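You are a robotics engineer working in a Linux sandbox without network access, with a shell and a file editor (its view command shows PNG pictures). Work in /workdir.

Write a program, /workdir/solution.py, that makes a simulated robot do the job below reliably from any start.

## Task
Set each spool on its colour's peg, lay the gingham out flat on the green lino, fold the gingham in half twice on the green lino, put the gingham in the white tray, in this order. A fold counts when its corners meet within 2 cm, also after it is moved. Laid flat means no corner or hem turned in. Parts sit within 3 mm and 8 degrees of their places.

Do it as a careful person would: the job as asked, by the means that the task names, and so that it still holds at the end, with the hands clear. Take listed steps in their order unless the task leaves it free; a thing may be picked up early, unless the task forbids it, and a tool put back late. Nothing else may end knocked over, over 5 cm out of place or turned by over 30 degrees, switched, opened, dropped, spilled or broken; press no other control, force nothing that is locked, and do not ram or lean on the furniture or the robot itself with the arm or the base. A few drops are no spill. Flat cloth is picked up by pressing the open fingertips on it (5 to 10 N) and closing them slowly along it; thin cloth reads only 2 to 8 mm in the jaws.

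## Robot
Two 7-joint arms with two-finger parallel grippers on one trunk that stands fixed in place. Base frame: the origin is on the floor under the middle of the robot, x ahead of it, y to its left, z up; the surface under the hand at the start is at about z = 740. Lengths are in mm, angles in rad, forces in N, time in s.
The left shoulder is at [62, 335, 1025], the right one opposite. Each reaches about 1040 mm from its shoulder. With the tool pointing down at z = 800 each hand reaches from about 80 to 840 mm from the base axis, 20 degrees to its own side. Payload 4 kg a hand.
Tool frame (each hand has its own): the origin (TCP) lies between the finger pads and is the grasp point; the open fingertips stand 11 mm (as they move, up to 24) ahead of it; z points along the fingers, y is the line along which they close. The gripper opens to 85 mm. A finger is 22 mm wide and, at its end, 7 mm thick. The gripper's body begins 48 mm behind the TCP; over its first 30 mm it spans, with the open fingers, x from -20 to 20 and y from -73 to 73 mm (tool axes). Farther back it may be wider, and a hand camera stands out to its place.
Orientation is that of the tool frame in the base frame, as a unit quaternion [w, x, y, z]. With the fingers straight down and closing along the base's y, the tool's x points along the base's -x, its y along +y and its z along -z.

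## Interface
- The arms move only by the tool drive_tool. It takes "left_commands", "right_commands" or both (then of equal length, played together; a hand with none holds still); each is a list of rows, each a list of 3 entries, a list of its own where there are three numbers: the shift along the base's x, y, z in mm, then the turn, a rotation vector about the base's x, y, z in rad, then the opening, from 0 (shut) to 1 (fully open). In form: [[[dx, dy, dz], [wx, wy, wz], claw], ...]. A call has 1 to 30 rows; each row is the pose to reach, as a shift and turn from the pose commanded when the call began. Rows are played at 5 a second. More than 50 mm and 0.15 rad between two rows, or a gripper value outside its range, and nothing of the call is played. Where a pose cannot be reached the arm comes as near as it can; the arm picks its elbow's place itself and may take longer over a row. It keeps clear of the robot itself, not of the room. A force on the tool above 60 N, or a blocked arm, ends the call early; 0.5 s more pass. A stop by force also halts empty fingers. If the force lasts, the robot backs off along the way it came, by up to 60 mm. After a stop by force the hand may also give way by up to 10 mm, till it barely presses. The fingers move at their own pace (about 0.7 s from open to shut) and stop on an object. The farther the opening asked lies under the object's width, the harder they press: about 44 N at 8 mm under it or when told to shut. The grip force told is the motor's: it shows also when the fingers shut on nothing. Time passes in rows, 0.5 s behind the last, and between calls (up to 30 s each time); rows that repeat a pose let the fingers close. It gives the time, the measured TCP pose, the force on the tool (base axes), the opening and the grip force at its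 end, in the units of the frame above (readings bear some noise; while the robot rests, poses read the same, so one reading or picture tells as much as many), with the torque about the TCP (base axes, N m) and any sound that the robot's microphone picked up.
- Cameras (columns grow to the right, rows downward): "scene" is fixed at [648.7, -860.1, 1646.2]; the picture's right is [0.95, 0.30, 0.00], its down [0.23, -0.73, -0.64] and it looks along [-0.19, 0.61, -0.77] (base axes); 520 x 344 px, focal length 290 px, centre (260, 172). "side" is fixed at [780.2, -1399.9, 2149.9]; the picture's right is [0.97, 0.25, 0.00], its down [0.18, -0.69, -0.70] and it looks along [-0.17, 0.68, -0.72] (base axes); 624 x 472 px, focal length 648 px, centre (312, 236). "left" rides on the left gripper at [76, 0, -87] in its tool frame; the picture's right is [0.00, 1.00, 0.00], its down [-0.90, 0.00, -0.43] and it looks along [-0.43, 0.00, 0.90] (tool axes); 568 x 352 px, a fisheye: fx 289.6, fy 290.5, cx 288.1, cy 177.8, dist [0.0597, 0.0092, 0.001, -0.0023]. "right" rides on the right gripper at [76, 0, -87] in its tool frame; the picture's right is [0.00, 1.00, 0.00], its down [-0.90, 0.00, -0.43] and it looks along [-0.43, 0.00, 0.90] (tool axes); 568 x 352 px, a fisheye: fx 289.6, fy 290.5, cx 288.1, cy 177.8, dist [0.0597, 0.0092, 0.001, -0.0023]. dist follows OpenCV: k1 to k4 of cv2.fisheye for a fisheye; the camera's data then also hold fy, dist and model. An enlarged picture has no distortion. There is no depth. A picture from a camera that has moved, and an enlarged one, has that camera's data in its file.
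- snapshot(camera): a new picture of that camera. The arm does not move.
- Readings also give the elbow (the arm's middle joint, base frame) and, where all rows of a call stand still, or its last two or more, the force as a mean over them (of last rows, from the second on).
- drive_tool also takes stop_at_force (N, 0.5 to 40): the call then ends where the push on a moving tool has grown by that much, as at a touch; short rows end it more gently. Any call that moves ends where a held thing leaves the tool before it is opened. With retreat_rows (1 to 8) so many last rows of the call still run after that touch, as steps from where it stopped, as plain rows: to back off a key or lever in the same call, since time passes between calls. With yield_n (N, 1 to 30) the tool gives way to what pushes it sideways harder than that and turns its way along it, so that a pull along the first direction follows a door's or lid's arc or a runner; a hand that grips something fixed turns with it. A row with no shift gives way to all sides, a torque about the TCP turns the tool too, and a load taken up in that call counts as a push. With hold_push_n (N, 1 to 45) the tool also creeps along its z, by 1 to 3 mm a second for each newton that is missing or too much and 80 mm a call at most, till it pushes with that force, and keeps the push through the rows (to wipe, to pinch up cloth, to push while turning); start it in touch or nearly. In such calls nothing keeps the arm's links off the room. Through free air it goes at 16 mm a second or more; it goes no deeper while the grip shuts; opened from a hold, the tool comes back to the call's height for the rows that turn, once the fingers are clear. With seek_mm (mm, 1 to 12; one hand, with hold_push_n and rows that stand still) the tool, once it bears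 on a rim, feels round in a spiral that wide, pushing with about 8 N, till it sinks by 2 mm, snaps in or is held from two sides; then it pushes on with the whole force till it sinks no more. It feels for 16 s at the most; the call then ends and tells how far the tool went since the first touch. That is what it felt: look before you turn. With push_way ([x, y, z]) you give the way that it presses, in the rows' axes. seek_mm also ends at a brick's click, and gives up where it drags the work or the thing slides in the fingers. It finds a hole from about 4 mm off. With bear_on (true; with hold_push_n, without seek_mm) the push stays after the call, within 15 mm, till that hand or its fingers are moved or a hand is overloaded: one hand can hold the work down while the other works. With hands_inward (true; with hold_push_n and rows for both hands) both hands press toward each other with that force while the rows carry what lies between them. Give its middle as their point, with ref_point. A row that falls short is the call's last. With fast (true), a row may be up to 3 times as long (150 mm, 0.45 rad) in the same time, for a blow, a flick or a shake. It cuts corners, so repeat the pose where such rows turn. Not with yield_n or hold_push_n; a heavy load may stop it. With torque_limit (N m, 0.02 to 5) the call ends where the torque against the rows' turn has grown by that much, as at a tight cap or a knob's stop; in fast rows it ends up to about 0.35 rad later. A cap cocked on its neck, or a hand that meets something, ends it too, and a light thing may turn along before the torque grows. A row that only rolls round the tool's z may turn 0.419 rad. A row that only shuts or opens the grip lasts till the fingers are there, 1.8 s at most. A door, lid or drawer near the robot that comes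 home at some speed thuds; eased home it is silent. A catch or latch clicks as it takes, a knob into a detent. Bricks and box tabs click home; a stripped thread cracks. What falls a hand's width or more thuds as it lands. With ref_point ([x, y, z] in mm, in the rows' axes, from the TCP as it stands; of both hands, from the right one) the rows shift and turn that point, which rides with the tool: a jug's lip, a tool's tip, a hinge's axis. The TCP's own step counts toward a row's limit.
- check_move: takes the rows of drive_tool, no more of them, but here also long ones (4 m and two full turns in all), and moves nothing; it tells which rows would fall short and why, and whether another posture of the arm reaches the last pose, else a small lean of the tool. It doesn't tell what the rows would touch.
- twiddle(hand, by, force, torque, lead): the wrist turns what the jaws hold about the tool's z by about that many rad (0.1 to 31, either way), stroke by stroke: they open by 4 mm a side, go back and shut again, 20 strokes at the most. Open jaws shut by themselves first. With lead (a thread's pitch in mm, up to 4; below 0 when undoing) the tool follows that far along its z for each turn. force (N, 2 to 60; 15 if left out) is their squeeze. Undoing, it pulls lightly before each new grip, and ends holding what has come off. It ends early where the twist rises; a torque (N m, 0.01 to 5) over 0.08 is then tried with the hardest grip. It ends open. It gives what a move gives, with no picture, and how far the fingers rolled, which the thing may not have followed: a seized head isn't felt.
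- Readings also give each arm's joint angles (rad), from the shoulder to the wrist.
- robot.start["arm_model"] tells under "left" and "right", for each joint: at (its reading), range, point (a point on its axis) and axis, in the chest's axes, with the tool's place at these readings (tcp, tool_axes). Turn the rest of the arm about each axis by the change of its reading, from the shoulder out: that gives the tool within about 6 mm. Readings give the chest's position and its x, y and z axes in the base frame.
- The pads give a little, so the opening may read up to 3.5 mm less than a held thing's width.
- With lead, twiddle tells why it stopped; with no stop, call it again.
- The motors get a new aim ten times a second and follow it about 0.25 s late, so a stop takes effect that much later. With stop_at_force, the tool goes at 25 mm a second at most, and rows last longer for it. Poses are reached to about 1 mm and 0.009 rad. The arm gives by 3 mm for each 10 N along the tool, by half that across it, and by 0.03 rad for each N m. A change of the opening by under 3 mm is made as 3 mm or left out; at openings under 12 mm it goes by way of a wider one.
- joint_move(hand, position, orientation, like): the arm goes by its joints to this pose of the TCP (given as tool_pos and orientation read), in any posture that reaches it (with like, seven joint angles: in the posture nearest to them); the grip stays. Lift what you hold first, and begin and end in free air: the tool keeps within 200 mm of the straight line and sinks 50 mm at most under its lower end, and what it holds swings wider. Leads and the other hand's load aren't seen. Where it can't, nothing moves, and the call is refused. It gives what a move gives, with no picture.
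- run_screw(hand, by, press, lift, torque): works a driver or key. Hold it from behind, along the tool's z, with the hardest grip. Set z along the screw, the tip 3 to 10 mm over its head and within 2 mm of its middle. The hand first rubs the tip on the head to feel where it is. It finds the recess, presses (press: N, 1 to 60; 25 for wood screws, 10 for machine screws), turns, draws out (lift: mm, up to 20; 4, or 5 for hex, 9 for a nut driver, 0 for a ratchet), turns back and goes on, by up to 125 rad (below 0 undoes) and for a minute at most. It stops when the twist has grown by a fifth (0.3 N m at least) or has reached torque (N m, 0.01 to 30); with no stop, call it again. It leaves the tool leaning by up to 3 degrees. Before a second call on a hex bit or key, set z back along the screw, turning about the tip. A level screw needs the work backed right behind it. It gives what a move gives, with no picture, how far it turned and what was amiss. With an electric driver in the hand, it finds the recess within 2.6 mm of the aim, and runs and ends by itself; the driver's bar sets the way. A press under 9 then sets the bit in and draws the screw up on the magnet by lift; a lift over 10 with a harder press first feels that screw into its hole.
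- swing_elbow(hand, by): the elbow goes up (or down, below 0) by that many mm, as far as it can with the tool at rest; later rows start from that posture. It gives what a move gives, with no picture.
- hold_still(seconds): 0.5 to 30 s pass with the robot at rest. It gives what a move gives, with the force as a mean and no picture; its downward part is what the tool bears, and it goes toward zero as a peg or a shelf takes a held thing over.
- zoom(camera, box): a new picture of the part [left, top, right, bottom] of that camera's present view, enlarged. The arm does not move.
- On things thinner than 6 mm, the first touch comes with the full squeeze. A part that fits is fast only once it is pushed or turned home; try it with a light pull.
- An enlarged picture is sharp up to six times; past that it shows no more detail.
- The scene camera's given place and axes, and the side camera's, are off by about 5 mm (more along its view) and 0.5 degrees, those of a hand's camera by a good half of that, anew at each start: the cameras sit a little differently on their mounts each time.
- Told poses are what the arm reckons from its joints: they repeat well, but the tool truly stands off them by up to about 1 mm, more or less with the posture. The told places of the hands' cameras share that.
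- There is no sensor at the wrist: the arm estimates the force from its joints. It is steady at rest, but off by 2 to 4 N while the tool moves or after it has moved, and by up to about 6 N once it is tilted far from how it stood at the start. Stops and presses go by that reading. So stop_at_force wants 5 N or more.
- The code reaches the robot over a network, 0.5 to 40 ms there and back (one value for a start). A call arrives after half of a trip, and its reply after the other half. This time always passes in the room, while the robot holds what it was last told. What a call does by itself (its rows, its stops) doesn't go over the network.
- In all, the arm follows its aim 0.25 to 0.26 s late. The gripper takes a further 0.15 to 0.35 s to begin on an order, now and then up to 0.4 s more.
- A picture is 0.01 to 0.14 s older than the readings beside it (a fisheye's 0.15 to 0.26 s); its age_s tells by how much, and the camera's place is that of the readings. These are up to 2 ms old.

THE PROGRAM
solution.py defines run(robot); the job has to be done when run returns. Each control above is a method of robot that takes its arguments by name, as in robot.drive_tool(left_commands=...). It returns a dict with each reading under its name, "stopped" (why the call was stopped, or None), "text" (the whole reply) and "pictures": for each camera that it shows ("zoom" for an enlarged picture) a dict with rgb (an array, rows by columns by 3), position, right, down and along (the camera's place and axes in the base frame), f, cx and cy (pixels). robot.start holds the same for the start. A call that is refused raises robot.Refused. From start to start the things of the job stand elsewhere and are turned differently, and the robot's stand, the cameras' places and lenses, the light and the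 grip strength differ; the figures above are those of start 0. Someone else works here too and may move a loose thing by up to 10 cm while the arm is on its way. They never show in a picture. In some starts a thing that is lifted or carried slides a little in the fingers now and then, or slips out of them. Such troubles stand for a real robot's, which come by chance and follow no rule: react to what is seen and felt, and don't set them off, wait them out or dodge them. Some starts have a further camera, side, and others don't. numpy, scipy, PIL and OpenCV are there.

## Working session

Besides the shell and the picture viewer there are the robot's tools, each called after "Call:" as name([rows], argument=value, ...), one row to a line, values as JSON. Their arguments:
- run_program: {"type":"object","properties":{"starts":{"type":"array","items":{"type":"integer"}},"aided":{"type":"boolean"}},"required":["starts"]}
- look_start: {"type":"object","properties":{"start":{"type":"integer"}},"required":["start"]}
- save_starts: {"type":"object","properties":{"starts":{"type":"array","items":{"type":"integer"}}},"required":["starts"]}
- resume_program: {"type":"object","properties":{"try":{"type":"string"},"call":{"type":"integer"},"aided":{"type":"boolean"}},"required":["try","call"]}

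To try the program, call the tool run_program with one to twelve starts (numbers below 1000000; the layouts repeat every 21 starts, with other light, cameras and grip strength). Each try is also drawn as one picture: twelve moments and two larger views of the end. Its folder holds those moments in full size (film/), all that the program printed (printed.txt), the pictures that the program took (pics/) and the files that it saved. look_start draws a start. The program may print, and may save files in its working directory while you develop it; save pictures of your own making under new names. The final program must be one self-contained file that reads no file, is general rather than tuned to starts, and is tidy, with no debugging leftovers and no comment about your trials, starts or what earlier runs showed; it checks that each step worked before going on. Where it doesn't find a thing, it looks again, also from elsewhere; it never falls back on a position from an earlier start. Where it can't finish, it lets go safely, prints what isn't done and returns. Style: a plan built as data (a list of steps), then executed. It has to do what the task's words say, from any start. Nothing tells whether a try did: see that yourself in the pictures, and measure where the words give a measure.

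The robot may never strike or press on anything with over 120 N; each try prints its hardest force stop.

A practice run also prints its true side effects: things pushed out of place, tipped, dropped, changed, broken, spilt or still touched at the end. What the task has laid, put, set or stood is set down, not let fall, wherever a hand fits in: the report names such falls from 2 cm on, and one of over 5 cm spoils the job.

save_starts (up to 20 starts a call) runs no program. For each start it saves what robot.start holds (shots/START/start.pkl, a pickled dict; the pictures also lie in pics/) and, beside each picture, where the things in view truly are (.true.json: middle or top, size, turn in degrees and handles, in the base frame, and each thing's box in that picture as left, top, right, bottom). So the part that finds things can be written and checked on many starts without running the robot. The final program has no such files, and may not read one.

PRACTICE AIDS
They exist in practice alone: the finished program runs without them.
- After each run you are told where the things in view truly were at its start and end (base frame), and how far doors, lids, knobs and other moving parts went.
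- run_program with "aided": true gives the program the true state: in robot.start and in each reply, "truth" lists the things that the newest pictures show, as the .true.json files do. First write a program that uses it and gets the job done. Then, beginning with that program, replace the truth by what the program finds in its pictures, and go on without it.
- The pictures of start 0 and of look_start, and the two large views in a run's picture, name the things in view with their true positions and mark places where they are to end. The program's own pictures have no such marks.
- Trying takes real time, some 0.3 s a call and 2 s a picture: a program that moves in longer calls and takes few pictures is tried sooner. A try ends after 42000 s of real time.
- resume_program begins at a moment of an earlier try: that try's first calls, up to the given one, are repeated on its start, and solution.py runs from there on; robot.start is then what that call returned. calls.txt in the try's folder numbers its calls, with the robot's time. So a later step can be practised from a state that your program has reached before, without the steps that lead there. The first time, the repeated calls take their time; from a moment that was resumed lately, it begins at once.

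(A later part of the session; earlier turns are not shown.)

Call:
run_program(starts=[284,285,286,287,288,289,290,291,292,293,294,295])

```text
start 284: the program ran to its end; ended at 1115 s after 602 calls; force stops 0; side effects: none; picture: runs/249_start284/film.png
truly, at the start (base frame, mm): red linen spool middle [606.0, 44.0, 754.0], turned -8.0 degrees; green linen spool middle [674.0, 112.0, 754.0], turned 95.0 degrees; blue linen spool middle [458.0, 44.0, 754.0], turned 175.0 degrees; yellow linen spool middle [457.0, 124.0, 769.0], turned 63.0 degrees; black linen spool middle [524.0, 113.0, 769.0], turned 28.0 degrees; gingham middle [795.0, 150.0, 760.0], its own corners [[812.0, 120.0, 744.0], [830.0, 25.0, 754.0], [834.0, 46.0, 776.0], [727.0, 255.0, 741.0]], 24% lying open; green lino top [590.0, -185.0, 740.0], turned -90.0 degrees; fabric tray top [446.0, -460.0, 744.0], turned -92.0 degrees; thread stand middle [493.0, 195.0, 772.0], turned -90.0 degrees; thread board middle [493.0, 155.0, 744.0], turned -90.0 degrees
truly, at the end (base frame, mm): red linen spool middle [376.0, 195.0, 787.0], turned 68.0 degrees; green linen spool middle [436.0, 194.0, 787.0], turned -22.0 degrees; blue linen spool middle [496.0, 195.0, 787.0], turned -66.0 degrees; yellow linen spool middle [556.0, 194.0, 787.0], turned 122.0 degrees; black linen spool middle [616.0, 195.0, 787.0], turned 88.0 degrees; gingham middle [450.0, -505.0, 748.0], its own corners [[524.0, -407.0, 755.0], [522.0, -407.0, 750.0], [528.0, -405.0, 748.0], [524.0, -408.0, 746.0]], 26% lying open; green lino top [590.0, -185.0, 740.0], turned -90.0 degrees; fabric tray top [445.0, -503.0, 744.0], turned -92.0 degrees; white tray middle [445.0, -503.0, 755.0], turned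 -92.0 degrees; thread stand middle [496.0, 195.0, 772.0], turned -90.0 degrees
gingham: the fingers missed the cloth; looking again
gingham: the fingers missed the cloth; looking again
gingham: the cloth is not in the fingers; looking again
the job is done

start 285: the program ran to its end; ended at 1837 s after 932 calls; force stops 0; side effects: none; picture: runs/249_start285/film.png
truly, at the start (base frame, mm): red linen spool middle [289.0, 272.0, 769.0], turned -164.0 degrees; green linen spool middle [583.0, 262.0, 769.0], turned 124.0 degrees; blue linen spool middle [392.0, 263.0, 769.0], turned 9.0 degrees; yellow linen spool middle [326.0, 187.0, 754.0], turned 172.0 degrees; black linen spool middle [503.0, 257.0, 769.0], turned -90.0 degrees; gingham middle [745.0, 300.0, 761.0], its own corners [[762.0, 270.0, 744.0], [780.0, 175.0, 754.0], [784.0, 196.0, 776.0], [677.0, 405.0, 741.0]], 24% lying open; green lino top [540.0, -35.0, 740.0], turned -90.0 degrees; fabric tray top [441.0, -362.0, 744.0], turned -72.0 degrees; thread stand middle [443.0, 345.0, 772.0], turned -90.0 degrees; thread board middle [443.0, 305.0, 744.0], turned -90.0 degrees
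truly, at the end (base frame, mm): red linen spool middle [313.0, 320.0, 787.0], turned -63.0 degrees; green linen spool middle [372.0, 324.0, 787.0], turned 128.0 degrees; blue linen spool middle [432.0, 329.0, 787.0], turned 28.0 degrees; yellow linen spool middle [493.0, 335.0, 787.0], turned -18.0 degrees; black linen spool middle [551.0, 339.0, 787.0], turned -61.0 degrees; gingham middle [511.0, -10.0, 750.0], its own corners [[360.0, 84.0, 741.0], [445.0, 18.0, 756.0], [703.0, -141.0, 744.0], [531.0, 57.0, 741.0]], 34% lying open; green lino top [540.0, -35.0, 740.0], turned -90.0 degrees; fabric tray top [448.0, -382.0, 744.0], turned -72.0 degrees; white tray middle [448.0, -382.0, 755.0], turned -72.0 degrees; thread stand middle [433.0, 330.0, 772.0], turned -85.0 degrees; wing nut middle [577.0, -570.0, 751.0], turned -10.0 degrees; thread board middle [438.0, 294.0, 744.0], turned -86.0 degrees; black collar middle [545.0, -615.0, 746.0], turned -90.0 degrees; red journal middle [615.0, -695.0, 801.0], turned -180.0 degrees; black collar middle [610.0, -615.0, 746.0], turned -90.0 degrees; wing nut middle [642.0, -570.0, 751.0], turned 7.0 degrees
gingham: the cloth is not in the fingers; looking again
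gingham: the gingham is not in sight; looking again
gingham: stopped in row 3 (left hand): the held thing left the tool; the commanded pose is now the measured one; looking again
gingham: the fingers missed the cloth; looking again
gingham: the fingers missed the cloth; looking again
could not lay the gingham out flat: the gingham does not lie flat
not done: lay the gingham out flat; fold the gingham in half; make sure of the first fold; fold it in half again; make sure of the second fold; put the gingham in the tray; make sure that it lies folded in the tray; make sure that the spools are still on their pegs; take the hands clear

start 286: the program ran to its end; ended at 1977 s after 1027 calls; force stops 0; side effects: none; picture: runs/249_start286/film.png
truly, at the start (base frame, mm): red linen spool middle [388.0, 91.0, 754.0], turned -171.0 degrees; green linen spool middle [536.0, 180.0, 769.0], turned -179.0 degrees; blue linen spool middle [273.0, 157.0, 769.0], turned -90.0 degrees; yellow linen spool middle [333.0, 157.0, 769.0], turned -90.0 degrees; black linen spool middle [460.0, 84.0, 754.0], turned -11.0 degrees; gingham middle [672.0, 187.0, 760.0], its own corners [[691.0, 161.0, 744.0], [698.0, 59.0, 748.0], [714.0, 90.0, 760.0], [557.0, 319.0, 744.0]], 29% lying open; green lino top [490.0, -135.0, 740.0], turned -90.0 degrees; fabric tray top [412.0, -478.0, 744.0], turned -85.0 degrees; thread stand middle [393.0, 245.0, 772.0], turned -90.0 degrees; thread board middle [393.0, 205.0, 744.0], turned -90.0 degrees
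truly, at the end (base frame, mm): red linen spool middle [285.0, 240.0, 787.0], turned 66.0 degrees; green linen spool middle [345.0, 238.0, 787.0], turned 157.0 degrees; blue linen spool middle [405.0, 237.0, 787.0], turned -69.0 degrees; yellow linen spool middle [464.0, 236.0, 787.0], turned -70.0 degrees; black linen spool middle [525.0, 235.0, 787.0], turned 67.0 degrees; gingham middle [413.0, -478.0, 748.0], its own corners [[500.0, -391.0, 759.0], [494.0, -388.0, 748.0], [496.0, -385.0, 746.0], [492.0, -387.0, 745.0]], 25% lying open; green lino top [490.0, -135.0, 740.0], turned -90.0 degrees; fabric tray top [412.0, -478.0, 744.0], turned -85.0 degrees; white tray middle [412.0, -478.0, 755.0], turned -85.0 degrees; wing nut middle [527.0, -670.0, 751.0], turned -10.0 degrees; thread stand middle [405.0, 237.0, 772.0], turned -91.0 degrees; yellow painting t-shirt middle [666.0, -460.0, 775.0], its own corners (two of the hem, then the upper outer ends) [[747.0, -465.0, 742.0], [671.0, -483.0, 741.0], [650.0, -362.0, 741.0], [727.0, -533.0, 743.0]], the middle of its top edge [574.0, -407.0, 742.0], 17% lying open; black collar middle [495.0, -715.0, 746.0], turned -90.0 degrees; wing nut middle [592.0, -670.0, 751.0], turned 7.0 degrees; thread board middle [403.0, 198.0, 744.0], turned -90.0 degrees; black collar middle [560.0, -715.0, 746.0], turned -90.0 degrees
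gingham: no second corner is free; looking again
gingham: no second corner is free; looking again
gingham: stopped in row 3 (left hand): the held thing left the tool; the commanded pose is now the measured one; looking again
gingham: stopped in row 3 (left hand): the held thing left the tool; the commanded pose is now the measured one; looking again
gingham: stopped in row 3 (left hand): the held thing left the tool; the commanded pose is now the measured one; looking again
gingham: the fingers missed the cloth; looking again
gingham: stopped in row 3 (left hand): the held thing left the tool; the commanded pose is now the measured one; looking again
gingham: stopped in row 3 (left hand): the held thing left the tool; the commanded pose is now the measured one; looking again
the job is done

start 287: the program ran to its end; ended at 2580 s after 1850 calls; force stops 0; side effects: none; picture: runs/249_start287/film.png
truly, at the start (base frame, mm): red linen spool middle [457.0, 280.0, 769.0], turned -133.0 degrees; green linen spool middle [543.0, 191.0, 754.0], turned 16.0 degrees; blue linen spool middle [325.0, 193.0, 754.0], turned 174.0 degrees; yellow linen spool middle [333.0, 286.0, 769.0], turned 170.0 degrees; black linen spool middle [429.0, 189.0, 754.0], turned -7.0 degrees; gingham middle [685.0, 274.0, 760.0], its own corners [[697.0, 251.0, 741.0], [717.0, 158.0, 771.0], [721.0, 161.0, 768.0], [580.0, 404.0, 741.0]], 28% lying open; green lino top [490.0, -35.0, 740.0], turned -90.0 degrees; fabric tray top [392.0, -366.0, 744.0], turned -77.0 degrees; thread stand middle [393.0, 345.0, 772.0], turned -90.0 degrees; thread board middle [393.0, 305.0, 744.0], turned -90.0 degrees
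truly, at the end (base frame, mm): red linen spool middle [276.0, 346.0, 787.0], turned 137.0 degrees; green linen spool middle [335.0, 346.0, 787.0], turned 118.0 degrees; blue linen spool middle [395.0, 345.0, 787.0], turned -113.0 degrees; yellow linen spool middle [454.0, 345.0, 787.0], turned 79.0 degrees; black linen spool middle [621.0, 247.0, 756.0], turned -44.0 degrees; gingham middle [686.0, 274.0, 759.0], its own corners [[697.0, 251.0, 741.0], [718.0, 157.0, 771.0], [721.0, 162.0, 767.0], [580.0, 404.0, 741.0]], 28% lying open; green lino top [490.0, -35.0, 740.0], turned -90.0 degrees; fabric tray top [392.0, -366.0, 744.0], turned -77.0 degrees; thread stand middle [395.0, 346.0, 772.0], turned -90.0 degrees; white tray middle [392.0, -366.0, 755.0], turned -77.0 degrees; wing nut middle [527.0, -570.0, 751.0], turned -10.0 degrees; black collar middle [495.0, -615.0, 746.0], turned -90.0 degrees; thread board middle [393.0, 305.0, 744.0], turned -90.0 degrees; red journal middle [565.0, -695.0, 801.0], turned -180.0 degrees; wing nut middle [592.0, -570.0, 751.0], turned 7.0 degrees; black collar middle [560.0, -615.0, 746.0], turned -90.0 degrees
spools: the fingers missed the spool; looking again
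spools: stopped in row 7 (left hand): the held thing left the tool; the commanded pose is now the measured one; looking again
spools: no loose spool is in sight; looking again
spools: no loose spool is in sight; looking again
spools: no loose spool is in sight; looking again
spools: no loose spool is in sight; looking again
spools: no loose spool is in sight; looking again
spools: no loose spool is in sight; looking again
could not set each spool on its peg: not on their pegs: black
spools: no loose spool is in sight; looking again
spools: no loose spool is in sight; looking again
spools: no loose spool is in sight; looking again
spools: no loose spool is in sight; looking again
spools: no loose spool is in sight; looking again
spools: no loose spool is in sight; looking again
spools: no loose spool is in sight; looking again
spools: no loose spool is in sight; looking again
spools: no loose spool is in sight; looking again
spools: no loose spool is in sight; looking again
spools: no loose spool is in sight; looking again
spools: no loose spool is in sight; looking again
could not set each spool on its peg: not on their pegs: black
spools: no loose spool is in sight; looking again
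spools: no loose spool is in sight; looking again
spools: no loose spool is in sight; looking again
spools: no loose spool is in sight; looking again
spools: no loose spool is in sight; looking again
spools: no loose spool is in sight; looking again
spools: no loose spool is in sight; looking again
spools: no loose spool is in sight; looking again
spools: no loose spool is in sight; looking again
spools: no loose spool is in sight; looking again
spools: no loose spool is in sight; looking again
spools: no loose spool is in sight; looking again
could not set each spool on its peg: not on their pegs: black
not done: set each spool on its peg; make room on the lino; lay the gingham out flat; fold the gingham in half; make sure of the first fold; fold it in half again; make sure of the second fold; put the gingham in the tray; make sure that it lies folded in the tray; make sure that the spools are still on their pegs; take the hands clear

start 288: the program ran to its end; ended at 816 s after 447 calls; force stops 0; side effects: none; picture: runs/249_start288/film.png
truly, at the start (base frame, mm): red linen spool middle [442.0, 234.0, 769.0], turned -69.0 degrees; green linen spool middle [572.0, 223.0, 769.0], turned -50.0 degrees; blue linen spool middle [323.0, 207.0, 769.0], turned -90.0 degrees; yellow linen spool middle [383.0, 207.0, 769.0], turned -90.0 degrees; black linen spool middle [503.0, 207.0, 769.0], turned -90.0 degrees; gingham middle [710.0, 228.0, 761.0], its own corners [[735.0, 204.0, 743.0], [756.0, 101.0, 754.0], [756.0, 136.0, 777.0], [617.0, 301.0, 741.0]], 26% lying open; green lino top [540.0, -85.0, 740.0], turned -90.0 degrees; fabric tray top [429.0, -419.0, 744.0], turned -90.0 degrees; thread stand middle [443.0, 295.0, 772.0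], turned -90.0 degrees; thread board middle [443.0, 255.0, 744.0], turned -90.0 degrees
truly, at the end (base frame, mm): red linen spool middle [318.0, 291.0, 787.0], turned 24.0 degrees; green linen spool middle [378.0, 293.0, 787.0], turned -48.0 degrees; blue linen spool middle [437.0, 295.0, 787.0], turned -65.0 degrees; yellow linen spool middle [498.0, 297.0, 787.0], turned -88.0 degrees; black linen spool middle [557.0, 300.0, 787.0], turned -67.0 degrees; gingham middle [429.0, -419.0, 748.0], its own corners [[508.0, -327.0, 756.0], [503.0, -324.0, 751.0], [514.0, -323.0, 747.0], [508.0, -325.0, 745.0]], 26% lying open; green lino top [540.0, -85.0, 740.0], turned -90.0 degrees; fabric tray top [429.0, -419.0, 744.0], turned -90.0 degrees; white tray middle [429.0, -419.0, 755.0], turned -90.0 degrees; thread stand middle [438.0, 295.0, 772.0], turned -88.0 degrees; wing nut middle [577.0, -620.0, 751.0], turned -10.0 degrees; thread board middle [439.0, 261.0, 744.0], turned -89.0 degrees; black collar middle [545.0, -665.0, 746.0], turned -90.0 degrees; wing nut middle [642.0, -620.0, 751.0], turned 7.0 degrees; black collar middle [610.0, -665.0, 746.0], turned -90.0 degrees; red journal middle [615.0, -745.0, 801.0], turned -180.0 degrees
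spools: the fingers missed the spool; looking again
the job is done

start 289: the program ran to its end; ended at 1849 s after 1004 calls; force stops 0; side effects: none; picture: runs/249_start289/film.png
truly, at the start (base frame, mm): red linen spool middle [385.0, 207.0, 765.0], turned -50.0 degrees; green linen spool middle [500.0, 269.0, 769.0], turned 87.0 degrees; blue linen spool middle [264.0, 201.0, 754.0], turned 164.0 degrees; yellow linen spool middle [304.0, 278.0, 769.0], turned 82.0 degrees; black linen spool middle [298.0, 190.0, 754.0], turned 172.0 degrees; gingham middle [663.0, 256.0, 761.0], its own corners [[684.0, 236.0, 743.0], [683.0, 131.0, 752.0], [720.0, 173.0, 741.0], [558.0, 339.0, 741.0]], 25% lying open; green lino top [490.0, -35.0, 740.0], turned -90.0 degrees; fabric tray top [423.0, -409.0, 744.0], turned -91.0 degrees; thread stand middle [393.0, 345.0, 772.0], turned -90.0 degrees; thread board middle [393.0, 305.0, 744.0], turned -90.0 degrees; yellow painting t-shirt middle [666.0, -360.0, 775.0], its own corners (two of the hem, then the upper outer ends) [[747.0, -364.0, 742.0], [671.0, -383.0, 741.0], [650.0, -261.0, 741.0], [727.0, -433.0, 743.0]], the middle of its top edge [574.0, -307.0, 742.0], 17% lying open; white tray middle [423.0, -409.0, 755.0], turned -91.0 degrees
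truly, at the end (base frame, mm): red linen spool middle [273.0, 345.0, 787.0], turned 23.0 degrees; green linen spool middle [332.0, 346.0, 787.0], turned 113.0 degrees; blue linen spool middle [393.0, 346.0, 787.0], turned 68.0 degrees; yellow linen spool middle [453.0, 346.0, 787.0], turned 172.0 degrees; black linen spool middle [513.0, 346.0, 787.0], turned -67.0 degrees; gingham middle [551.0, 7.0, 743.0], its own corners [[370.0, 192.0, 744.0], [404.0, -142.0, 760.0], [684.0, -166.0, 751.0], [652.0, 118.0, 745.0]], 83% lying open; green lino top [490.0, -35.0, 740.0], turned -90.0 degrees; fabric tray top [423.0, -409.0, 744.0], turned -91.0 degrees; white tray middle [423.0, -409.0, 755.0], turned -91.0 degrees; thread stand middle [393.0, 346.0, 772.0], turned -90.0 degrees; wing nut middle [527.0, -570.0, 751.0], turned -10.0 degrees; black collar middle [495.0, -615.0, 746.0], turned -90.0 degrees; thread board middle [393.0, 305.0, 744.0], turned -90.0 degrees; red journal middle [565.0, -695.0, 801.0], turned -180.0 degrees; wing nut middle [592.0, -570.0, 751.0], turned 7.0 degrees; black collar middle [560.0, -615.0, 746.0], turned -90.0 degrees
spools: stopped in row 16 (left hand): the held thing left the tool; the commanded pose is now the measured one; looking again
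could not make sure that it lies folded in the tray: the corners no longer meet
gingham: no second corner is free; looking again
gingham: the fingers missed the cloth; looking again
could not lay the gingham out flat: the gingham does not lie flat
not done: lay the gingham out flat; fold the gingham in half; make sure of the first fold; fold it in half again; make sure of the second fold; put the gingham in the tray; make sure that it lies folded in the tray; make sure that the spools are still on their pegs; take the hands clear

start 290: the program ran to its end; ended at 1015 s after 533 calls; force stops 0; side effects: none; picture: runs/249_start290/film.png
truly, at the start (base frame, mm): red linen spool middle [446.0, 47.0, 754.0], turned 7.0 degrees; green linen spool middle [603.0, 89.0, 769.0], turned -80.0 degrees; blue linen spool middle [342.0, 88.0, 769.0], turned 58.0 degrees; yellow linen spool middle [436.0, 126.0, 769.0], turned 91.0 degrees; black linen spool middle [695.0, 103.0, 755.0], turned 85.0 degrees; gingham middle [795.0, 150.0, 760.0], its own corners [[812.0, 120.0, 744.0], [830.0, 25.0, 754.0], [835.0, 47.0, 775.0], [727.0, 255.0, 741.0]], 24% lying open; green lino top [590.0, -185.0, 740.0], turned -90.0 degrees; fabric tray top [503.0, -483.0, 744.0], turned -89.0 degrees; thread stand middle [493.0, 195.0, 772.0], turned -90.0 degrees; thread board middle [493.0, 155.0, 744.0], turned -90.0 degrees; white tray middle [503.0, -483.0, 755.0], turned -89.0 degrees
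truly, at the end (base frame, mm): red linen spool middle [369.0, 193.0, 787.0], turned 67.0 degrees; green linen spool middle [429.0, 193.0, 787.0], turned -50.0 degrees; blue linen spool middle [488.0, 194.0, 787.0], turned 114.0 degrees; yellow linen spool middle [549.0, 193.0, 787.0], turned -179.0 degrees; black linen spool middle [608.0, 193.0, 787.0], turned -67.0 degrees; gingham middle [505.0, -504.0, 748.0], its own corners [[562.0, -398.0, 752.0], [559.0, -396.0, 749.0], [562.0, -393.0, 746.0], [561.0, -393.0, 745.0]], 26% lying open; green lino top [590.0, -185.0, 740.0], turned -90.0 degrees; fabric tray top [504.0, -501.0, 744.0], turned -88.0 degrees; white tray middle [504.0, -501.0, 755.0], turned -88.0 degrees; thread stand middle [489.0, 193.0, 772.0], turned -90.0 degrees
spools: the fingers missed the spool; looking again
gingham: no second corner is free; looking again
the job is done

start 291: the program ran to its end; ended at 1031 s after 544 calls; force stops 0; side effects: none; picture: runs/249_start291/film.png
truly, at the start (base frame, mm): red linen spool middle [397.0, 169.0, 769.0], turned 22.0 degrees; green linen spool middle [566.0, 160.0, 761.0], turned -68.0 degrees; blue linen spool middle [245.0, 150.0, 769.0], turned 123.0 degrees; yellow linen spool middle [333.0, 157.0, 769.0], turned -90.0 degrees; black linen spool middle [502.0, 175.0, 769.0], turned 176.0 degrees; gingham middle [695.0, 200.0, 761.0], its own corners [[712.0, 169.0, 744.0], [730.0, 75.0, 754.0], [734.0, 96.0, 776.0], [627.0, 305.0, 741.0]], 24% lying open; green lino top [490.0, -135.0, 740.0], turned -90.0 degrees; fabric tray top [385.0, -453.0, 744.0], turned -99.0 degrees; thread stand middle [393.0, 245.0, 772.0], turned -90.0 degrees; thread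 board middle [393.0, 205.0, 744.0], turned -90.0 degrees
truly, at the end (base frame, mm): red linen spool middle [273.0, 244.0, 787.0], turned 98.0 degrees; green linen spool middle [334.0, 243.0, 787.0], turned -68.0 degrees; blue linen spool middle [393.0, 244.0, 787.0], turned 168.0 degrees; yellow linen spool middle [454.0, 244.0, 787.0], turned -45.0 degrees; black linen spool middle [514.0, 244.0, 787.0], turned -123.0 degrees; gingham middle [390.0, -456.0, 748.0], its own corners [[487.0, -380.0, 754.0], [484.0, -379.0, 750.0], [485.0, -375.0, 749.0], [481.0, -377.0, 747.0]], 25% lying open; green lino top [490.0, -135.0, 740.0], turned -90.0 degrees; fabric tray top [385.0, -453.0, 744.0], turned -99.0 degrees; white tray middle [385.0, -453.0, 755.0], turned -99.0 degrees; thread stand middle [394.0, 244.0, 772.0], turned -90.0 degrees; wing nut middle [527.0, -670.0, 751.0], turned -10.0 degrees; yellow painting t-shirt middle [666.0, -460.0, 775.0], its own corners (two of the hem, then the upper outer ends) [[747.0, -465.0, 742.0], [671.0, -483.0, 741.0], [650.0, -362.0, 741.0], [727.0, -533.0, 743.0]], the middle of its top edge [574.0, -407.0, 742.0], 17% lying open; black collar middle [495.0, -715.0, 746.0], turned -90.0 degrees; wing nut middle [592.0, -670.0, 751.0], turned 7.0 degrees; thread board middle [393.0, 205.0, 744.0], turned -90.0 degrees; black collar middle [560.0, -715.0, 746.0], turned -90.0 degrees
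spools: the fingers missed the spool; looking again
gingham: the fingers missed the cloth; looking again
gingham: stopped in row 22 (left hand): the held thing left the tool; the commanded pose is now the measured one; looking again
the job is done

start 292: the program ran to its end; ended at 747 s after 416 calls; force stops 0; side effects: none; picture: runs/249_start292/film.png
truly, at the start (base frame, mm): red linen spool middle [392.0, 276.0, 769.0], turned -135.0 degrees; green linen spool middle [541.0, 287.0, 769.0], turned 42.0 degrees; blue linen spool middle [246.0, 334.0, 769.0], turned -114.0 degrees; yellow linen spool middle [333.0, 307.0, 769.0], turned -90.0 degrees; black linen spool middle [472.0, 300.0, 769.0], turned 100.0 degrees; gingham middle [674.0, 358.0, 760.0], its own corners [[694.0, 324.0, 741.0], [689.0, 229.0, 757.0], [726.0, 262.0, 765.0], [578.0, 420.0, 741.0]], 23% lying open; green lino top [490.0, 15.0, 740.0], turned -90.0 degrees; fabric tray top [369.0, -353.0, 744.0], turned -94.0 degrees; thread stand middle [393.0, 395.0, 772.0], turned -90.0 degrees; thread board middle [393.0, 355.0, 744.0], turned -90.0 degrees
truly, at the end (base frame, mm): red linen spool middle [272.0, 397.0, 787.0], turned -111.0 degrees; green linen spool middle [332.0, 398.0, 787.0], turned 42.0 degrees; blue linen spool middle [392.0, 397.0, 787.0], turned -113.0 degrees; yellow linen spool middle [452.0, 397.0, 787.0], turned -90.0 degrees; black linen spool middle [513.0, 397.0, 787.0], turned 102.0 degrees; gingham middle [375.0, -350.0, 748.0], its own corners [[472.0, -276.0, 754.0], [470.0, -268.0, 748.0], [468.0, -268.0, 747.0], [464.0, -269.0, 745.0]], 26% lying open; green lino top [490.0, 15.0, 740.0], turned -90.0 degrees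; fabric tray top [369.0, -353.0, 744.0], turned -94.0 degrees; thread stand middle [392.0, 397.0, 772.0], turned -90.0 degrees; wing nut middle [527.0, -520.0, 751.0], turned -10.0 degrees; black collar middle [495.0, -565.0, 746.0], turned -90.0 degrees; white tray middle [369.0, -353.0, 755.0], turned -94.0 degrees; thread board middle [393.0, 355.0, 744.0], turned -90.0 degrees; red journal middle [565.0, -645.0, 801.0], turned -180.0 degrees; black collar middle [560.0, -565.0, 746.0], turned -90.0 degrees; wing nut middle [592.0, -520.0, 751.0], turned 7.0 degrees
spools: the fingers missed the spool; looking again
the job is done

start 293: the program ran to its end; ended at 1862 s after 988 calls; force stops 0; side effects: none; picture: runs/249_start293/film.png
truly, at the start (base frame, mm): red linen spool middle [404.0, 137.0, 754.0], turned -7.0 degrees; green linen spool middle [627.0, 175.0, 754.0], turned 87.0 degrees; blue linen spool middle [323.0, 207.0, 769.0], turned -90.0 degrees; yellow linen spool middle [496.0, 157.0, 761.0], turned -144.0 degrees; black linen spool middle [503.0, 207.0, 769.0], turned -90.0 degrees; gingham middle [745.0, 250.0, 761.0], its own corners [[762.0, 219.0, 744.0], [780.0, 125.0, 754.0], [784.0, 146.0, 776.0], [677.0, 355.0, 741.0]], 24% lying open; green lino top [540.0, -85.0, 740.0], turned -90.0 degrees; fabric tray top [461.0, -389.0, 744.0], turned -94.0 degrees; thread stand middle [443.0, 295.0, 772.0], turned -90.0 degrees; thread board middle [443.0, 255.0, 744.0], turned -90.0 degrees; white tray middle [461.0, -389.0, 755.0], turned -94.0 degrees
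truly, at the end (base frame, mm): red linen spool middle [325.0, 297.0, 787.0], turned -147.0 degrees; green linen spool middle [385.0, 297.0, 787.0], turned -90.0 degrees; blue linen spool middle [444.0, 296.0, 787.0], turned -69.0 degrees; yellow linen spool middle [505.0, 297.0, 787.0], turned -68.0 degrees; black linen spool middle [565.0, 296.0, 787.0], turned 1.0 degrees; gingham middle [515.0, -48.0, 742.0], its own corners [[338.0, -235.0, 741.0], [679.0, -222.0, 741.0], [690.0, 139.0, 741.0], [337.0, 136.0, 744.0]], 98% lying open; green lino top [540.0, -85.0, 740.0], turned -90.0 degrees; fabric tray top [460.0, -409.0, 744.0], turned -94.0 degrees; white tray middle [460.0, -409.0, 755.0], turned -94.0 degrees; thread stand middle [444.0, 296.0, 772.0], turned -90.0 degrees; wing nut middle [577.0, -620.0, 751.0], turned -10.0 degrees; thread board middle [443.0, 255.0, 744.0], turned -90.0 degrees; black collar middle [545.0, -665.0, 746.0], turned -90.0 degrees; wing nut middle [642.0, -620.0, 751.0], turned 7.0 degrees; black collar middle [610.0, -665.0, 746.0], turned -90.0 degrees; red journal middle [615.0, -745.0, 801.0], turned -180.0 degrees
gingham: the fingers missed the cloth; looking again
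could not make sure that it lies folded in the tray: the folded gingham is not where it was
could not make sure that it lies folded in the tray: the corners do not meet
gingham: the gingham is not in sight; looking again
could not lay the gingham out flat: the gingham does not lie flat
not done: lay the gingham out flat; fold the gingham in half; make sure of the first fold; fold it in half again; make sure of the second fold; put the gingham in the tray; make sure that it lies folded in the tray; make sure that the spools are still on their pegs; take the hands clear

start 294: the program ran to its end; ended at 878 s after 481 calls; force stops 0; side effects: none; picture: runs/249_start294/film.png
truly, at the start (base frame, mm): red linen spool middle [565.0, 176.0, 769.0], turned 163.0 degrees; green linen spool middle [574.0, 238.0, 769.0], turned -177.0 degrees; blue linen spool middle [334.0, 231.0, 769.0], turned -153.0 degrees; yellow linen spool middle [383.0, 207.0, 769.0], turned -90.0 degrees; black linen spool middle [503.0, 207.0, 769.0], turned -90.0 degrees; gingham middle [723.0, 247.0, 761.0], its own corners [[741.0, 225.0, 743.0], [740.0, 114.0, 752.0], [776.0, 162.0, 754.0], [647.0, 346.0, 741.0]], 26% lying open; green lino top [540.0, -85.0, 740.0], turned -90.0 degrees; fabric tray top [432.0, -390.0, 744.0], turned -80.0 degrees; thread stand middle [443.0, 295.0, 772.0], turned -90.0 degrees; thread board middle [443.0, 255.0, 744.0], turned -90.0 degrees
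truly, at the end (base frame, mm): red linen spool middle [320.0, 294.0, 787.0], turned 171.0 degrees; green linen spool middle [381.0, 295.0, 787.0], turned 174.0 degrees; blue linen spool middle [440.0, 294.0, 787.0], turned -93.0 degrees; yellow linen spool middle [500.0, 294.0, 787.0], turned -68.0 degrees; black linen spool middle [559.0, 293.0, 787.0], turned -69.0 degrees; gingham middle [434.0, -414.0, 748.0], its own corners [[504.0, -317.0, 760.0], [499.0, -312.0, 750.0], [506.0, -310.0, 749.0], [505.0, -311.0, 745.0]], 26% lying open; green lino top [540.0, -85.0, 740.0], turned -90.0 degrees; fabric tray top [437.0, -416.0, 744.0], turned -80.0 degrees; white tray middle [437.0, -416.0, 755.0], turned -80.0 degrees; thread stand middle [440.0, 294.0, 772.0], turned -90.0 degrees; wing nut middle [577.0, -620.0, 751.0], turned -10.0 degrees; thread board middle [443.0, 255.0, 744.0], turned -90.0 degrees; black collar middle [545.0, -665.0, 746.0], turned -90.0 degrees; wing nut middle [642.0, -620.0, 751.0], turned 7.0 degrees; black collar middle [610.0, -665.0, 746.0], turned -90.0 degrees; red journal middle [615.0, -745.0, 801.0], turned -180.0 degrees
spools: stopped in row 2 (left hand): the held thing left the tool; the commanded pose is now the measured one; looking again
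gingham: the fingers missed the cloth; looking again
the job is done

start 295: the program ran to its end; ended at 787 s after 422 calls; force stops 0; side effects: none; picture: runs/249_start295/film.png
truly, at the start (base frame, mm): red linen spool middle [443.0, 257.0, 769.0], turned -90.0 degrees; green linen spool middle [572.0, 240.0, 769.0], turned -147.0 degrees; blue linen spool middle [291.0, 243.0, 769.0], turned -75.0 degrees; yellow linen spool middle [385.0, 226.0, 769.0], turned -132.0 degrees; black linen spool middle [503.0, 257.0, 769.0], turned -90.0 degrees; gingham middle [727.0, 241.0, 766.0], its own corners [[738.0, 214.0, 751.0], [773.0, 113.0, 759.0], [767.0, 150.0, 770.0], [643.0, 315.0, 742.0]], 17% lying open; green lino top [540.0, -35.0, 740.0], turned -90.0 degrees; fabric tray top [425.0, -282.0, 744.0], turned -101.0 degrees; thread stand middle [443.0, 345.0, 772.0], turned -90.0 degrees; thread board middle [443.0, 305.0, 744.0], turned -90.0 degrees; white tray middle [425.0, -282.0, 755.0], turned -101.0 degrees
truly, at the end (base frame, mm): red linen spool middle [321.0, 344.0, 787.0], turned -67.0 degrees; green linen spool middle [381.0, 345.0, 787.0], turned -131.0 degrees; blue linen spool middle [441.0, 344.0, 787.0], turned -68.0 degrees; yellow linen spool middle [502.0, 344.0, 787.0], turned -147.0 degrees; black linen spool middle [561.0, 344.0, 787.0], turned -66.0 degrees; gingham middle [422.0, -322.0, 748.0], its own corners [[505.0, -239.0, 754.0], [510.0, -242.0, 754.0], [519.0, -242.0, 745.0], [520.0, -242.0, 746.0]], 26% lying open; green lino top [540.0, -35.0, 740.0], turned -90.0 degrees; fabric tray top [417.0, -324.0, 744.0], turned -101.0 degrees; thread stand middle [442.0, 344.0, 772.0],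 turned -90.0 degrees; white tray middle [417.0, -324.0, 755.0], turned -101.0 degrees; thread board middle [443.0, 305.0, 744.0], turned -90.0 degrees; wing nut middle [577.0, -570.0, 751.0], turned -10.0 degrees; black collar middle [545.0, -615.0, 746.0], turned -90.0 degrees; red journal middle [615.0, -695.0, 801.0], turned -180.0 degrees; black collar middle [610.0, -615.0, 746.0], turned -90.0 degrees; wing nut middle [642.0, -570.0, 751.0], turned 7.0 degrees
the job is done
```

```bash
cd /workdir
cat dev/vm.py; cat dev/hr.py; cat dev/spools.py; ls runs/249_start287/pics | sed -n '150,175p' | tr '\n' ' '
```

```text
# usage: vm.py size cols run:lo-hi[:kinds]  top views of a tidy run; kinds: b both hands, s single high, c close
exec(open('/workdir/dev/h.py').read())
size,cols=int(sys.argv[1]),int(sys.argv[2]); T=[]
for a in sys.argv[3:]:
    run,cs,*k=a.split(':'); k=k[0] if k else 'b'; run=os.path.basename(glob.glob('/workdir/runs/'+run)[0]); Z=zooms(run); lo,hi=map(int,cs.split('-'))
    t={int(l.split()[0]):l.split()[1].split('.')[0] for l in open(f'/workdir/runs/{run}/calls.txt')}
    pos={n:np.array(json.load(open(f[:-3]+'json'))['position']) for n,f in Z.items()}
    both=lambda n: n in Z and n-2 in Z and norm(pos[n]-pos[n-2])>100 and pos[n][2]>1100
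    for n in Z:
        if not lo<=n<=hi or both(n+2): continue
        kind='b' if both(n) else 's' if pos[n][2]>1090 else 'c'
        if kind not in k: continue
        P=[load(Z[m]) for m in ((n-2,n) if kind=='b' else (n,))]
        T.append(pic(Map(P,TABLE+2,np.mean([aim(p) for p in P],0),{'b':330,'s':300,'c':130}[kind]),size,f'{run[9:]}:{n} t{t[n]}'))
grid(T,cols); print(len(T))
# faithful offline views of a tidy run
exec(open('/workdir/dev/h.py').read())
class Run:
    def __init__(s,run):
        s.run=run=os.path.basename(glob.glob('/workdir/runs/'+run)[0]); s.Z=Z=zooms(run)
        s.J={n:json.load(open(f[:-3]+'json')) for n,f in Z.items()}; K=sorted(Z)
        s.t={int(l.split()[0]):l.split()[1].split('.')[0] for l in open(f'/workdir/runs/{run}/calls.txt')}
        s.gains=dict(zip(HANDS,(white_balance(s.shot(k)['rgb']) for k in K[:2]))); s.off={h:np.zeros(3) for h in HANDS}
        s.off=dict(zip(HANDS,[camera_offset(s.pic(k,h)) for k,h in zip(K[4:6],HANDS)]))
        s.boths=[n for n in K if s.both(n)]; s.surveys=[n for n in s.boths if s.J[n]['position'][1]<-500]
        s.inspects=[n for n in s.boths if n not in s.surveys and n+5 not in s.surveys]
        n=[n for n in s.surveys if n<s.inspects[0]][-1]
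        s.table=v=Map([s.pic(k,h) for k,h in zip((n-7,n-5,n-2,n),HANDS*2)],TABLE,(540,-85),np.array([400,640]),2.0)
        s.wood=v.grown(v.grown(~v.lino & ~v.grown(v.gingham(),20),-3),4)
    def both(s,n): return n in s.J and n-2 in s.J and norm(np.subtract(s.J[n]['position'],s.J[n-2]['position']))>100 and s.J[n]['position'][2]>1100
    def shot(s,n): return dict(s.J[n],rgb=cv2.imread(s.Z[n])[:,:,::-1])
    def pic(s,n,h): return Picture(s.shot(n),s.off[h],s.gains[h])
    def read(s,P,mid,half):
        v=Map(P,TABLE+2,mid,half); o=v.outlines(v.gingham(s.table.at(s.wood,v.xy)>0.5)); return v,(o[0] if o else None)
    def inspect(s,n):
        P=[s.pic(n-2,'left'),s.pic(n,'right')]; return s.read(P,np.mean([p.eye[:2] for p in P],0),330)


# ---------------------------------------------------------------- the spools

TURNING_LEAN = 0.52


class Grasp:
    """A pose that takes a spool, the spool's middle then, and what can be done with that hold."""

    def __init__(self, hand, middle, yaw, lean, ahead, width, use, liking=0.0, axis_turn=0.0):
        self.lean, self.width, self.use, self.liking, self.axis_turn = lean, width, use, liking, axis_turn
        pose = Pose(middle, easy_yaw(hand, middle, yaw, 2 * np.pi), lean * toward(yaw), width)
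        self.pose = pose.shifted(-pose.axes @ ahead)
        self.in_hand = np.array(ahead, float)

    def holding(self, middle, yaw, lean=None):
        """The pose that brings the held spool's middle there."""
        pose = Pose(middle, yaw, (self.lean if lean is None else lean) * toward(yaw), 0)
        return pose.shifted(-pose.axes @ self.in_hand)


class Spools:
    """Sets the spools on their pegs with the hand that is nearer to the stand."""

    def __init__(self, bench):
        self.bench, self.arms, self.done = bench, bench.arms, set()
        self.hand, self.row, self.board = "left", None, None
        self.strays, self.doubted, self.tried = [], set(), []

    def look_for_pegs(self, xy):
        """The row of pegs; one that is partly hidden counts as long as the rest is seen to stand where it stood."""
        self.from_above = self.bench.look(self.hand, xy, 380, np.pi / 2, WIDE)
        holes = find_holes(Map([self.from_above], STAND_TOP + SPOOL_LENGTH, xy, 260))
        view = Map([self.from_above], STAND_TOP, xy, 300, 1.5)
        row, marks = find_pegs(view, holes), holes + [p for _, p in find_discs(view)]
        if not row and sum(is_near(p, marks, 5) for _, p in self.row or []) >= 2:
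            return [(None if is_near(p, holes, 5) else name, p) for name, p in self.row]
        return row

    def find_stand(self):
        """Finds the pegs and notes which of them bear a spool."""
        bench = self.bench
        rough = self.row or find_pegs(Map(bench.overview, STAND_TOP, (540, -85), np.array([400, 640]), 2.0))
        places = [(x, y) for y in (300, 100, -100) for x in (440, 640)]
        for xy in ([rough[2][1]] if rough else []) + places:
            row = self.look_for_pegs(xy)
            if row and norm(row[2][1] - xy) > 40:
                row = self.look_for_pegs(row[2][1])
            names = [name for name, _ in self.row or row or []]
            if not row or set(names) != set(COLOURS):
                continue
            self.row = [(name, p) for name, (_, p) in zip(names, row)]
            self.done = {name for name, (bare, _) in zip(names, row) if not bare}
            self.pegs, self.stand, self.way = dict(self.row), row[2][1], unit(row[-1][1] - row[0][1])
            if self.board is None:
                view, beside = bench.table, np.array(list(self.pegs.values()))
                side = min((1, -1), key=lambda s: view.at(view.lino, beside + s * 75 * across(self.way)).mean())
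                self.board = self.stand + side * 40 * across(self.way)
            return
        raise Trouble("the pegs are not in sight")

    def inspect(self):
        """Looks at the stand from three sides, for spools on wrong pegs and for those that lie on it or lean on things."""
        self.find_stand()
        front, hand = unit(self.board - self.stand), self.hand
        sides = [self.bench.look(hand, self.stand, 330, np.pi / 2, WIDE, side * self.way - 0.4 * front) for side in (-0.3, 0.3)]
        wrong = {name for name in self.done - self.doubted
                 if all(thread_colour(picture, at(self.pegs[name], STAND_TOP), 0.42) != name for picture in sides)}
        self.done, self.doubted = self.done - wrong, self.doubted | wrong
        tops, seated = Map([self.from_above], STAND_TOP + SPOOL_LENGTH, self.stand, 200), [self.pegs[name] for name in self.done]
        self.strays = [Spool(hole, None, STAND_TOP + SPOOL_LENGTH / 2) for hole in find_holes(tops)
                       if tops.at(tops.box(self.stand, self.way, 150, 30), hole) > 0.5 and not is_near(hole, seated, 10)]
        places = self.stand + lattice(np.arange(-240, 241, 4), np.arange(-100, 161, 4)) @ [self.way, front]
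        for name in sorted(set(COLOURS) - self.done):
            spool = find_anyhow([self.from_above] + sides, name, self.pegs[name], places[self.bench.on_lino(places, -10)])
            note_fit(name, spool, wrong)  # dev
            if spool and spool.z > (BOARD_TOP if norm(self.off_board(spool.xy)) < 25 else TABLE) + SPOOL_RADIUS + 4:
                self.strays.append(spool)

    def off_board(self, xy):
        """The shortest way from the board to this place."""
        axes = np.array([self.way, across(self.way)])
        local = axes @ (xy - self.board)
        return (local - np.clip(local, [-155, -80], [155, 80])) @ axes

    def spools_in(self, picture, xy, half):
        tops, sides = (Map([picture], TABLE + z, xy, half) for z in (48, 19))
        lying = find_lying(sides)
        standing = [Spool(p) for p in find_holes(tops)
                    if all(norm(picture.onto(at(p, tops.z), sides.z) - s.xy) > 25 for s in lying)]
        barred = sides.box(self.stand, self.way, 152, 38) | sides.grown(sides.gingham(), -18)
        return [s for s in standing + lying if sides.at(barred, s.xy) < 0.5 and self.bench.on_lino(s.xy, 20)]

    def search(self):
        """Yields the loose spools, near the board first and then all over the lino."""
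        front, seen = unit(self.board - self.stand), []
        places = [self.board + x * self.way + 45 * front for x in (-110, 110)]
        wider = [p for p in self.board + lattice(np.arange(-300, 601, 200), np.arange(-650, 201, 200))
                 if self.bench.on_lino(p, 40) and norm(p - SHOULDER[self.hand][:2]) < 780]
        for xy in places + sorted(wider, key=lambda p: norm(p - self.board)):
            found = self.spools_in(self.bench.look(self.hand, xy, 380), xy, 220)
            for spool in sorted(found, key=lambda s: (s.axis is not None, norm(s.xy - xy))):
                if not is_near(spool.xy, seen, 22):
                    seen.append(spool.xy)
                    yield spool

    def look_closely(self, spool):
        """The spool that is now nearest to this one's place, seen from straight above, and the room around it."""
        for _ in range(3):
            xy = spool.xy
            picture = self.bench.look(self.hand, xy, 270)
            found = self.spools_in(picture, xy, 130)
            if spool.z is None:
                if not found:
                    break
                spool = min(found, key=lambda s: norm(s.xy - xy))
            if norm(spool.xy - xy) < 25:
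                view = Map([picture] + self.bench.overview, TABLE + 15, xy, 200)
                return spool, view, self.obstacles(view, spool, [s for s in found + self.strays if norm(s.xy - spool.xy) > 22])
        raise Trouble("a spool is no longer where it was seen")

    def obstacles(self, view, spool, others):
        """For each height, how far each place is from the things round this spool that are so high."""
        board, cloth = view.box(self.board, self.way, 155, 80), view.gingham()
        things = view.grown(view.grown(~view.lino & ~view.grown(board, 8) & ~view.grown(cloth, 5), -2), 2)
        things = (things | view.grown(cloth, -20)) & ~spool.footprint(view, 8) & self.bench.on_lino(view.xy, -12)
        pegs = [view.spot(xy, SPOOL_RADIUS if name in self.done else 4) for name, xy in self.row]
        levels = {BOARD_TOP + 1: board, STAND_TOP + 1: view.box(self.stand, self.way, 148, 28),
                  BOARD_TOP + SPOOL_LENGTH + 2: np.any([s.footprint(view) for s in others] + [things], 0),
                  STAND_TOP + SPOOL_LENGTH + 2: np.any([s.footprint(view) for s in others if s.z] + pegs, 0)}
        return {height: view.distance(mask) for height, mask in levels.items()}

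    def grasps(self, spool):
        """The ways to take this spool."""
        off = self.off_board(spool.xy)
        floor = BOARD_TOP if norm(off) < 7 else TABLE
        if spool.axis is None:
            may_lean = 7 <= norm(off) < 40 and spool.z is None
            middle = at(spool.xy - may_lean * 5 * unit(off), spool.z or floor + SPOOL_LENGTH / 2)
            for yaw, lean in lattice(np.arange(24) * np.pi / 12, (0.25, 0.42)):
                ahead = np.array([6 * np.sin(lean), 0, 8 + 6 * np.cos(lean)])
                liking = -8 * lean - may_lean * 12 * abs(unit(off) @ across(toward(yaw)))
                purpose = "move" if may_lean or spool.z else "peg"
                yield Grasp(self.hand, middle, yaw, lean, ahead, 44 + 4 * may_lean, purpose, liking)
            return
        middle = at(spool.xy, spool.z or floor + SPOOL_RADIUS)
        holds = lattice((0, -8, 8, -14, 14), (13, 18), (42, 36)) if spool.z else [(0, 13, 42)]
        for yaw in heading(spool.axis) + np.array([0, np.pi]):
            if spool.z is None:
                yield Grasp(self.hand, middle, yaw, TURNING_LEAN, (0, 0, 15.5), 42, "stand", 6)
            for lean in (0, 0.25, -0.25):
                liking = (-10 if spool.z else -2) - 4 * abs(lean)
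                yield Grasp(self.hand, middle, yaw + np.pi / 2, lean, (0, 0, 24), 54, "lay", liking)
                for aside, ahead, width in holds:
                    liking = -4 * abs(lean) - 0.4 * (abs(aside) + ahead - 13 + 42 - width)
                    yield Grasp(self.hand, middle, yaw, lean, (aside, 0, ahead), width, "lay", liking, np.pi / 2)

    def choose(self, spool, view, levels):
        """The best grasp and the room it has."""
        options = []
        for grasp in self.grasps(spool):
            twist = abs(grasp.pose.yaw - mid_yaw(self.hand, spool.xy))
            if twist < 2.5 and in_reach(self.hand, grasp.pose):
                room = clearance(view, levels, grasp.pose)
                options.append((2 * min(room, 7) + 0.05 * min(room, 30) + grasp.liking - 0.5 * twist, room, grasp))
        if not options:
            raise Trouble("a spool is out of reach")
        return max(options, key=lambda option: option[0])[:0:-1]

    def take(self, grasp):
        bench, hand = self.bench, self.hand
        back = -grasp.pose.axes[:, 2] if grasp.use == "stand" else UP
        bench.travel(hand, grasp.pose.shifted(42 * back))
        if not self.arms.go(hand, grasp.pose, stop_at_force=9) and norm(self.arms.pose(hand).p - grasp.pose.p) > 4:
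            raise Trouble("the fingers met something")
        self.arms.grip({hand: 0})
        if not grasp.width - 23 < self.arms.opening(hand) < grasp.width - 5:
            self.arms.grip({hand: grasp.width})
            raise Trouble("the fingers missed the spool")

    def carry(self, goal):
        self.bench.travel(self.hand, goal, STAND_TOP + SPOOL_LENGTH + 48)
        if self.arms.opening(self.hand) < 20:
            raise Trouble("the spool slipped out")

    def let_go(self, grasp):
        self.arms.grip({self.hand: grasp.width + 4})
        self.bench.go(self.hand, self.arms.pose(self.hand).shifted(50 * UP), step=25)

    def find_room(self, spool):
        """A place on the lino that is free just now and where the hand can lie low."""
        bench = self.bench

        def best(view):
            reach = np.linalg.norm(view.xy - SHOULDER[self.hand][:2], axis=-1)
            allowed = (reach > 520) & (reach < 640) & (view.xy[..., 0] > 400)
            return bench.free_place(view, spool.xy, allowed, spool.footprint(view, 20))

        place = best(bench.table)
        return best(Map([bench.look(self.hand, place, 380, box=WIDE)] + bench.overview, TABLE, place, 220, 2.0))

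    def set_down(self, grasp, place):
        """Sets the held spool down, upright if the hold allows it."""
        bench, hand = self.bench, self.hand
        floor = BOARD_TOP if norm(self.off_board(place)) < 7 else TABLE
        middle = at(place, floor + (SPOOL_RADIUS if grasp.use == "lay" else SPOOL_LENGTH / 2))
        yaw = mid_yaw(hand, place)
        if grasp.use == "stand":
            yaw += 0.85 * side_of(hand)
            pose = grasp.holding(middle, yaw, TURNING_LEAN - np.pi / 2)
            self.carry(grasp.holding(middle + 90 * UP, yaw, 0))
            bench.go(hand, pose.shifted(70 * UP), pose.shifted(40 * UP), pose.shifted(16 * UP))
        else:
            pose = grasp.holding(middle, grasp.pose.yaw if grasp.use == "peg" else yaw + grasp.axis_turn)
            self.carry(pose.shifted(18 * UP))
        self.arms.go(hand, pose.shifted(-10 * UP), stop_at_force=6)
        self.let_go(grasp)
        if grasp.use == "stand":
            bench.lift_clear(hand)
            bench.untwist()

    def look_at_held(self, grasp):
        """A picture of the held spool, and where its foot is; notes how far it has slid in the fingers."""
        picture, now = self.bench.picture(self.hand, FINGERTIPS), self.arms.pose(self.hand)
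        if self.arms.opening(self.hand) < 20:
            raise Trouble("the spool slipped out")
        top = now.p + now.axes @ grasp.in_hand + UP * SPOOL_LENGTH / 2
        sag = find_sag(picture, top)
        print(stamp(), "sag", sag) if sag > 3 else 0  # dev
        grasp.in_hand = grasp.in_hand - sag * UP @ now.axes
        return picture, top - UP * (SPOOL_LENGTH + sag)

    def set_on_peg(self, grasp):
        """Names the held spool's colour and sets it on that peg; False if it is still in the hand."""
        bench, hand = self.bench, self.hand
        now = self.arms.pose(hand)
        bench.go(hand, within_reach(hand, now.but(p=at(now.p, CLEAR_Z))))
        colour = thread_colour(*self.look_at_held(grasp))
        if colour in self.done:
            return False
        yaw = easy_yaw(hand, self.pegs[colour], heading(self.way))
        self.carry(within_reach(hand, grasp.holding(at(self.pegs[colour], PEG_TOP + 52), yaw)))
        peg = find_disc(self.look_at_held(grasp)[0], self.pegs[colour])
        if peg is None:
            return False
        seated = grasp.holding(at(peg, STAND_TOP + SPOOL_LENGTH / 2), yaw)
        bench.go(hand, seated.shifted(UP * (PEG_TOP - STAND_TOP + 12)), step=20)
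        self.arms.go(hand, seated.shifted(-10 * UP), stop_at_force=7)
        if self.arms.pose(hand).p[2] > seated.p[2] + 16:
            self.arms.go(hand, *[self.arms.pose(hand)] * 3, hold_push_n=8, seek_mm=5, push_way=[0, 0, -1])
        print(stamp(), "seated", colour, self.arms.pose(hand).p - seated.p)  # dev
        if self.arms.pose(hand).p[2] > seated.p[2] + 19:
            return False
        self.let_go(grasp)
        self.done.add(colour)
        return True

    def handle(self, spool, fussy):
        """Works on this spool till it is on its peg; False if it has too little room as yet."""
        place = None
        for _ in range(6):
            spool, view, levels = self.look_closely(spool)
            grasp, room = self.choose(spool, view, levels)
            note(self, spool, grasp, room)  # dev
            if room < 2 and fussy and place is None:
                return False
            if grasp.use != "peg" and place is None:
                place = self.find_room(spool)
                continue
            self.take(grasp)
            self.strays = [stray for stray in self.strays if norm(stray.xy - spool.xy) > 20]
            if grasp.use != "peg":
                self.set_down(grasp, place)
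                spool = Spool(place)
            elif self.set_on_peg(grasp):
                return True
            else:
                self.set_down(grasp, spool.xy)
                break
        raise Trouble("a spool would not go on its peg")

    def set_next(self):
        """Sets one more spool on its peg; those that have little room, or gave trouble before, come last."""
        def tries(spool):
            return sum(norm(spool.xy - old.xy) < 15 and (spool.z is None) == (old.z is None) for old in self.tried)

        put_off = []
        for spool in itertools.chain(self.strays, itertools.islice(self.search(), len(COLOURS) - len(self.done))):
            if not tries(spool):
                self.tried.append(spool)
                if self.handle(spool, spool.z is None):
                    return
                self.tried.pop()
            put_off.append(spool)
        if not put_off:
            raise Trouble("no loose spool is in sight")
        self.tried.append(min(put_off, key=tries))
        self.handle(self.tried[-1], False)

    def recover(self):
        """Sets down what the hand may still hold and lifts it clear."""
        hand = self.hand
        if self.arms.asked[hand] == 0 and self.arms.opening(hand) > 20:
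            self.arms.go(hand, self.arms.pose(hand).shifted(-150 * UP), stop_at_force=6)
            self.arms.grip({hand: self.arms.opening(hand) + 16})
        self.bench.go_home()

    def set_all(self):
        self.bench.park(other(self.hand))
        if self.row:
            self.inspect()
        else:
            self.find_stand()
        for _ in range(len(COLOURS) + 7):
            if len(self.done) == len(COLOURS):
                return
            try:
                self.set_next()
                if len(self.done) < len(COLOURS):
                    continue
            except Trouble as trouble:
                print(f"spools: {trouble}; looking again")
                self.recover()
            self.inspect()
        if len(self.done) < len(COLOURS):
            raise Trouble("not on their pegs: " + ", ".join(c for c in COLOURS if c not in self.done))
1156_zoom.png 1159_zoom.json 1159_zoom.png 1162_zoom.json 1162_zoom.png 1165_zoom.json 1165_zoom.png 1168_zoom.json 1168_zoom.png 1171_zoom.json 1171_zoom.png 1174_zoom.json 1174_zoom.png 1177_zoom.json 1177_zoom.png 1180_zoom.json 1180_zoom.png 1183_zoom.json 1183_zoom.png 1186_zoom.json 1186_zoom.png 1189_zoom.json 1189_zoom.png 1192_zoom.json 1192_zoom.png 1195_zoom.json 
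```

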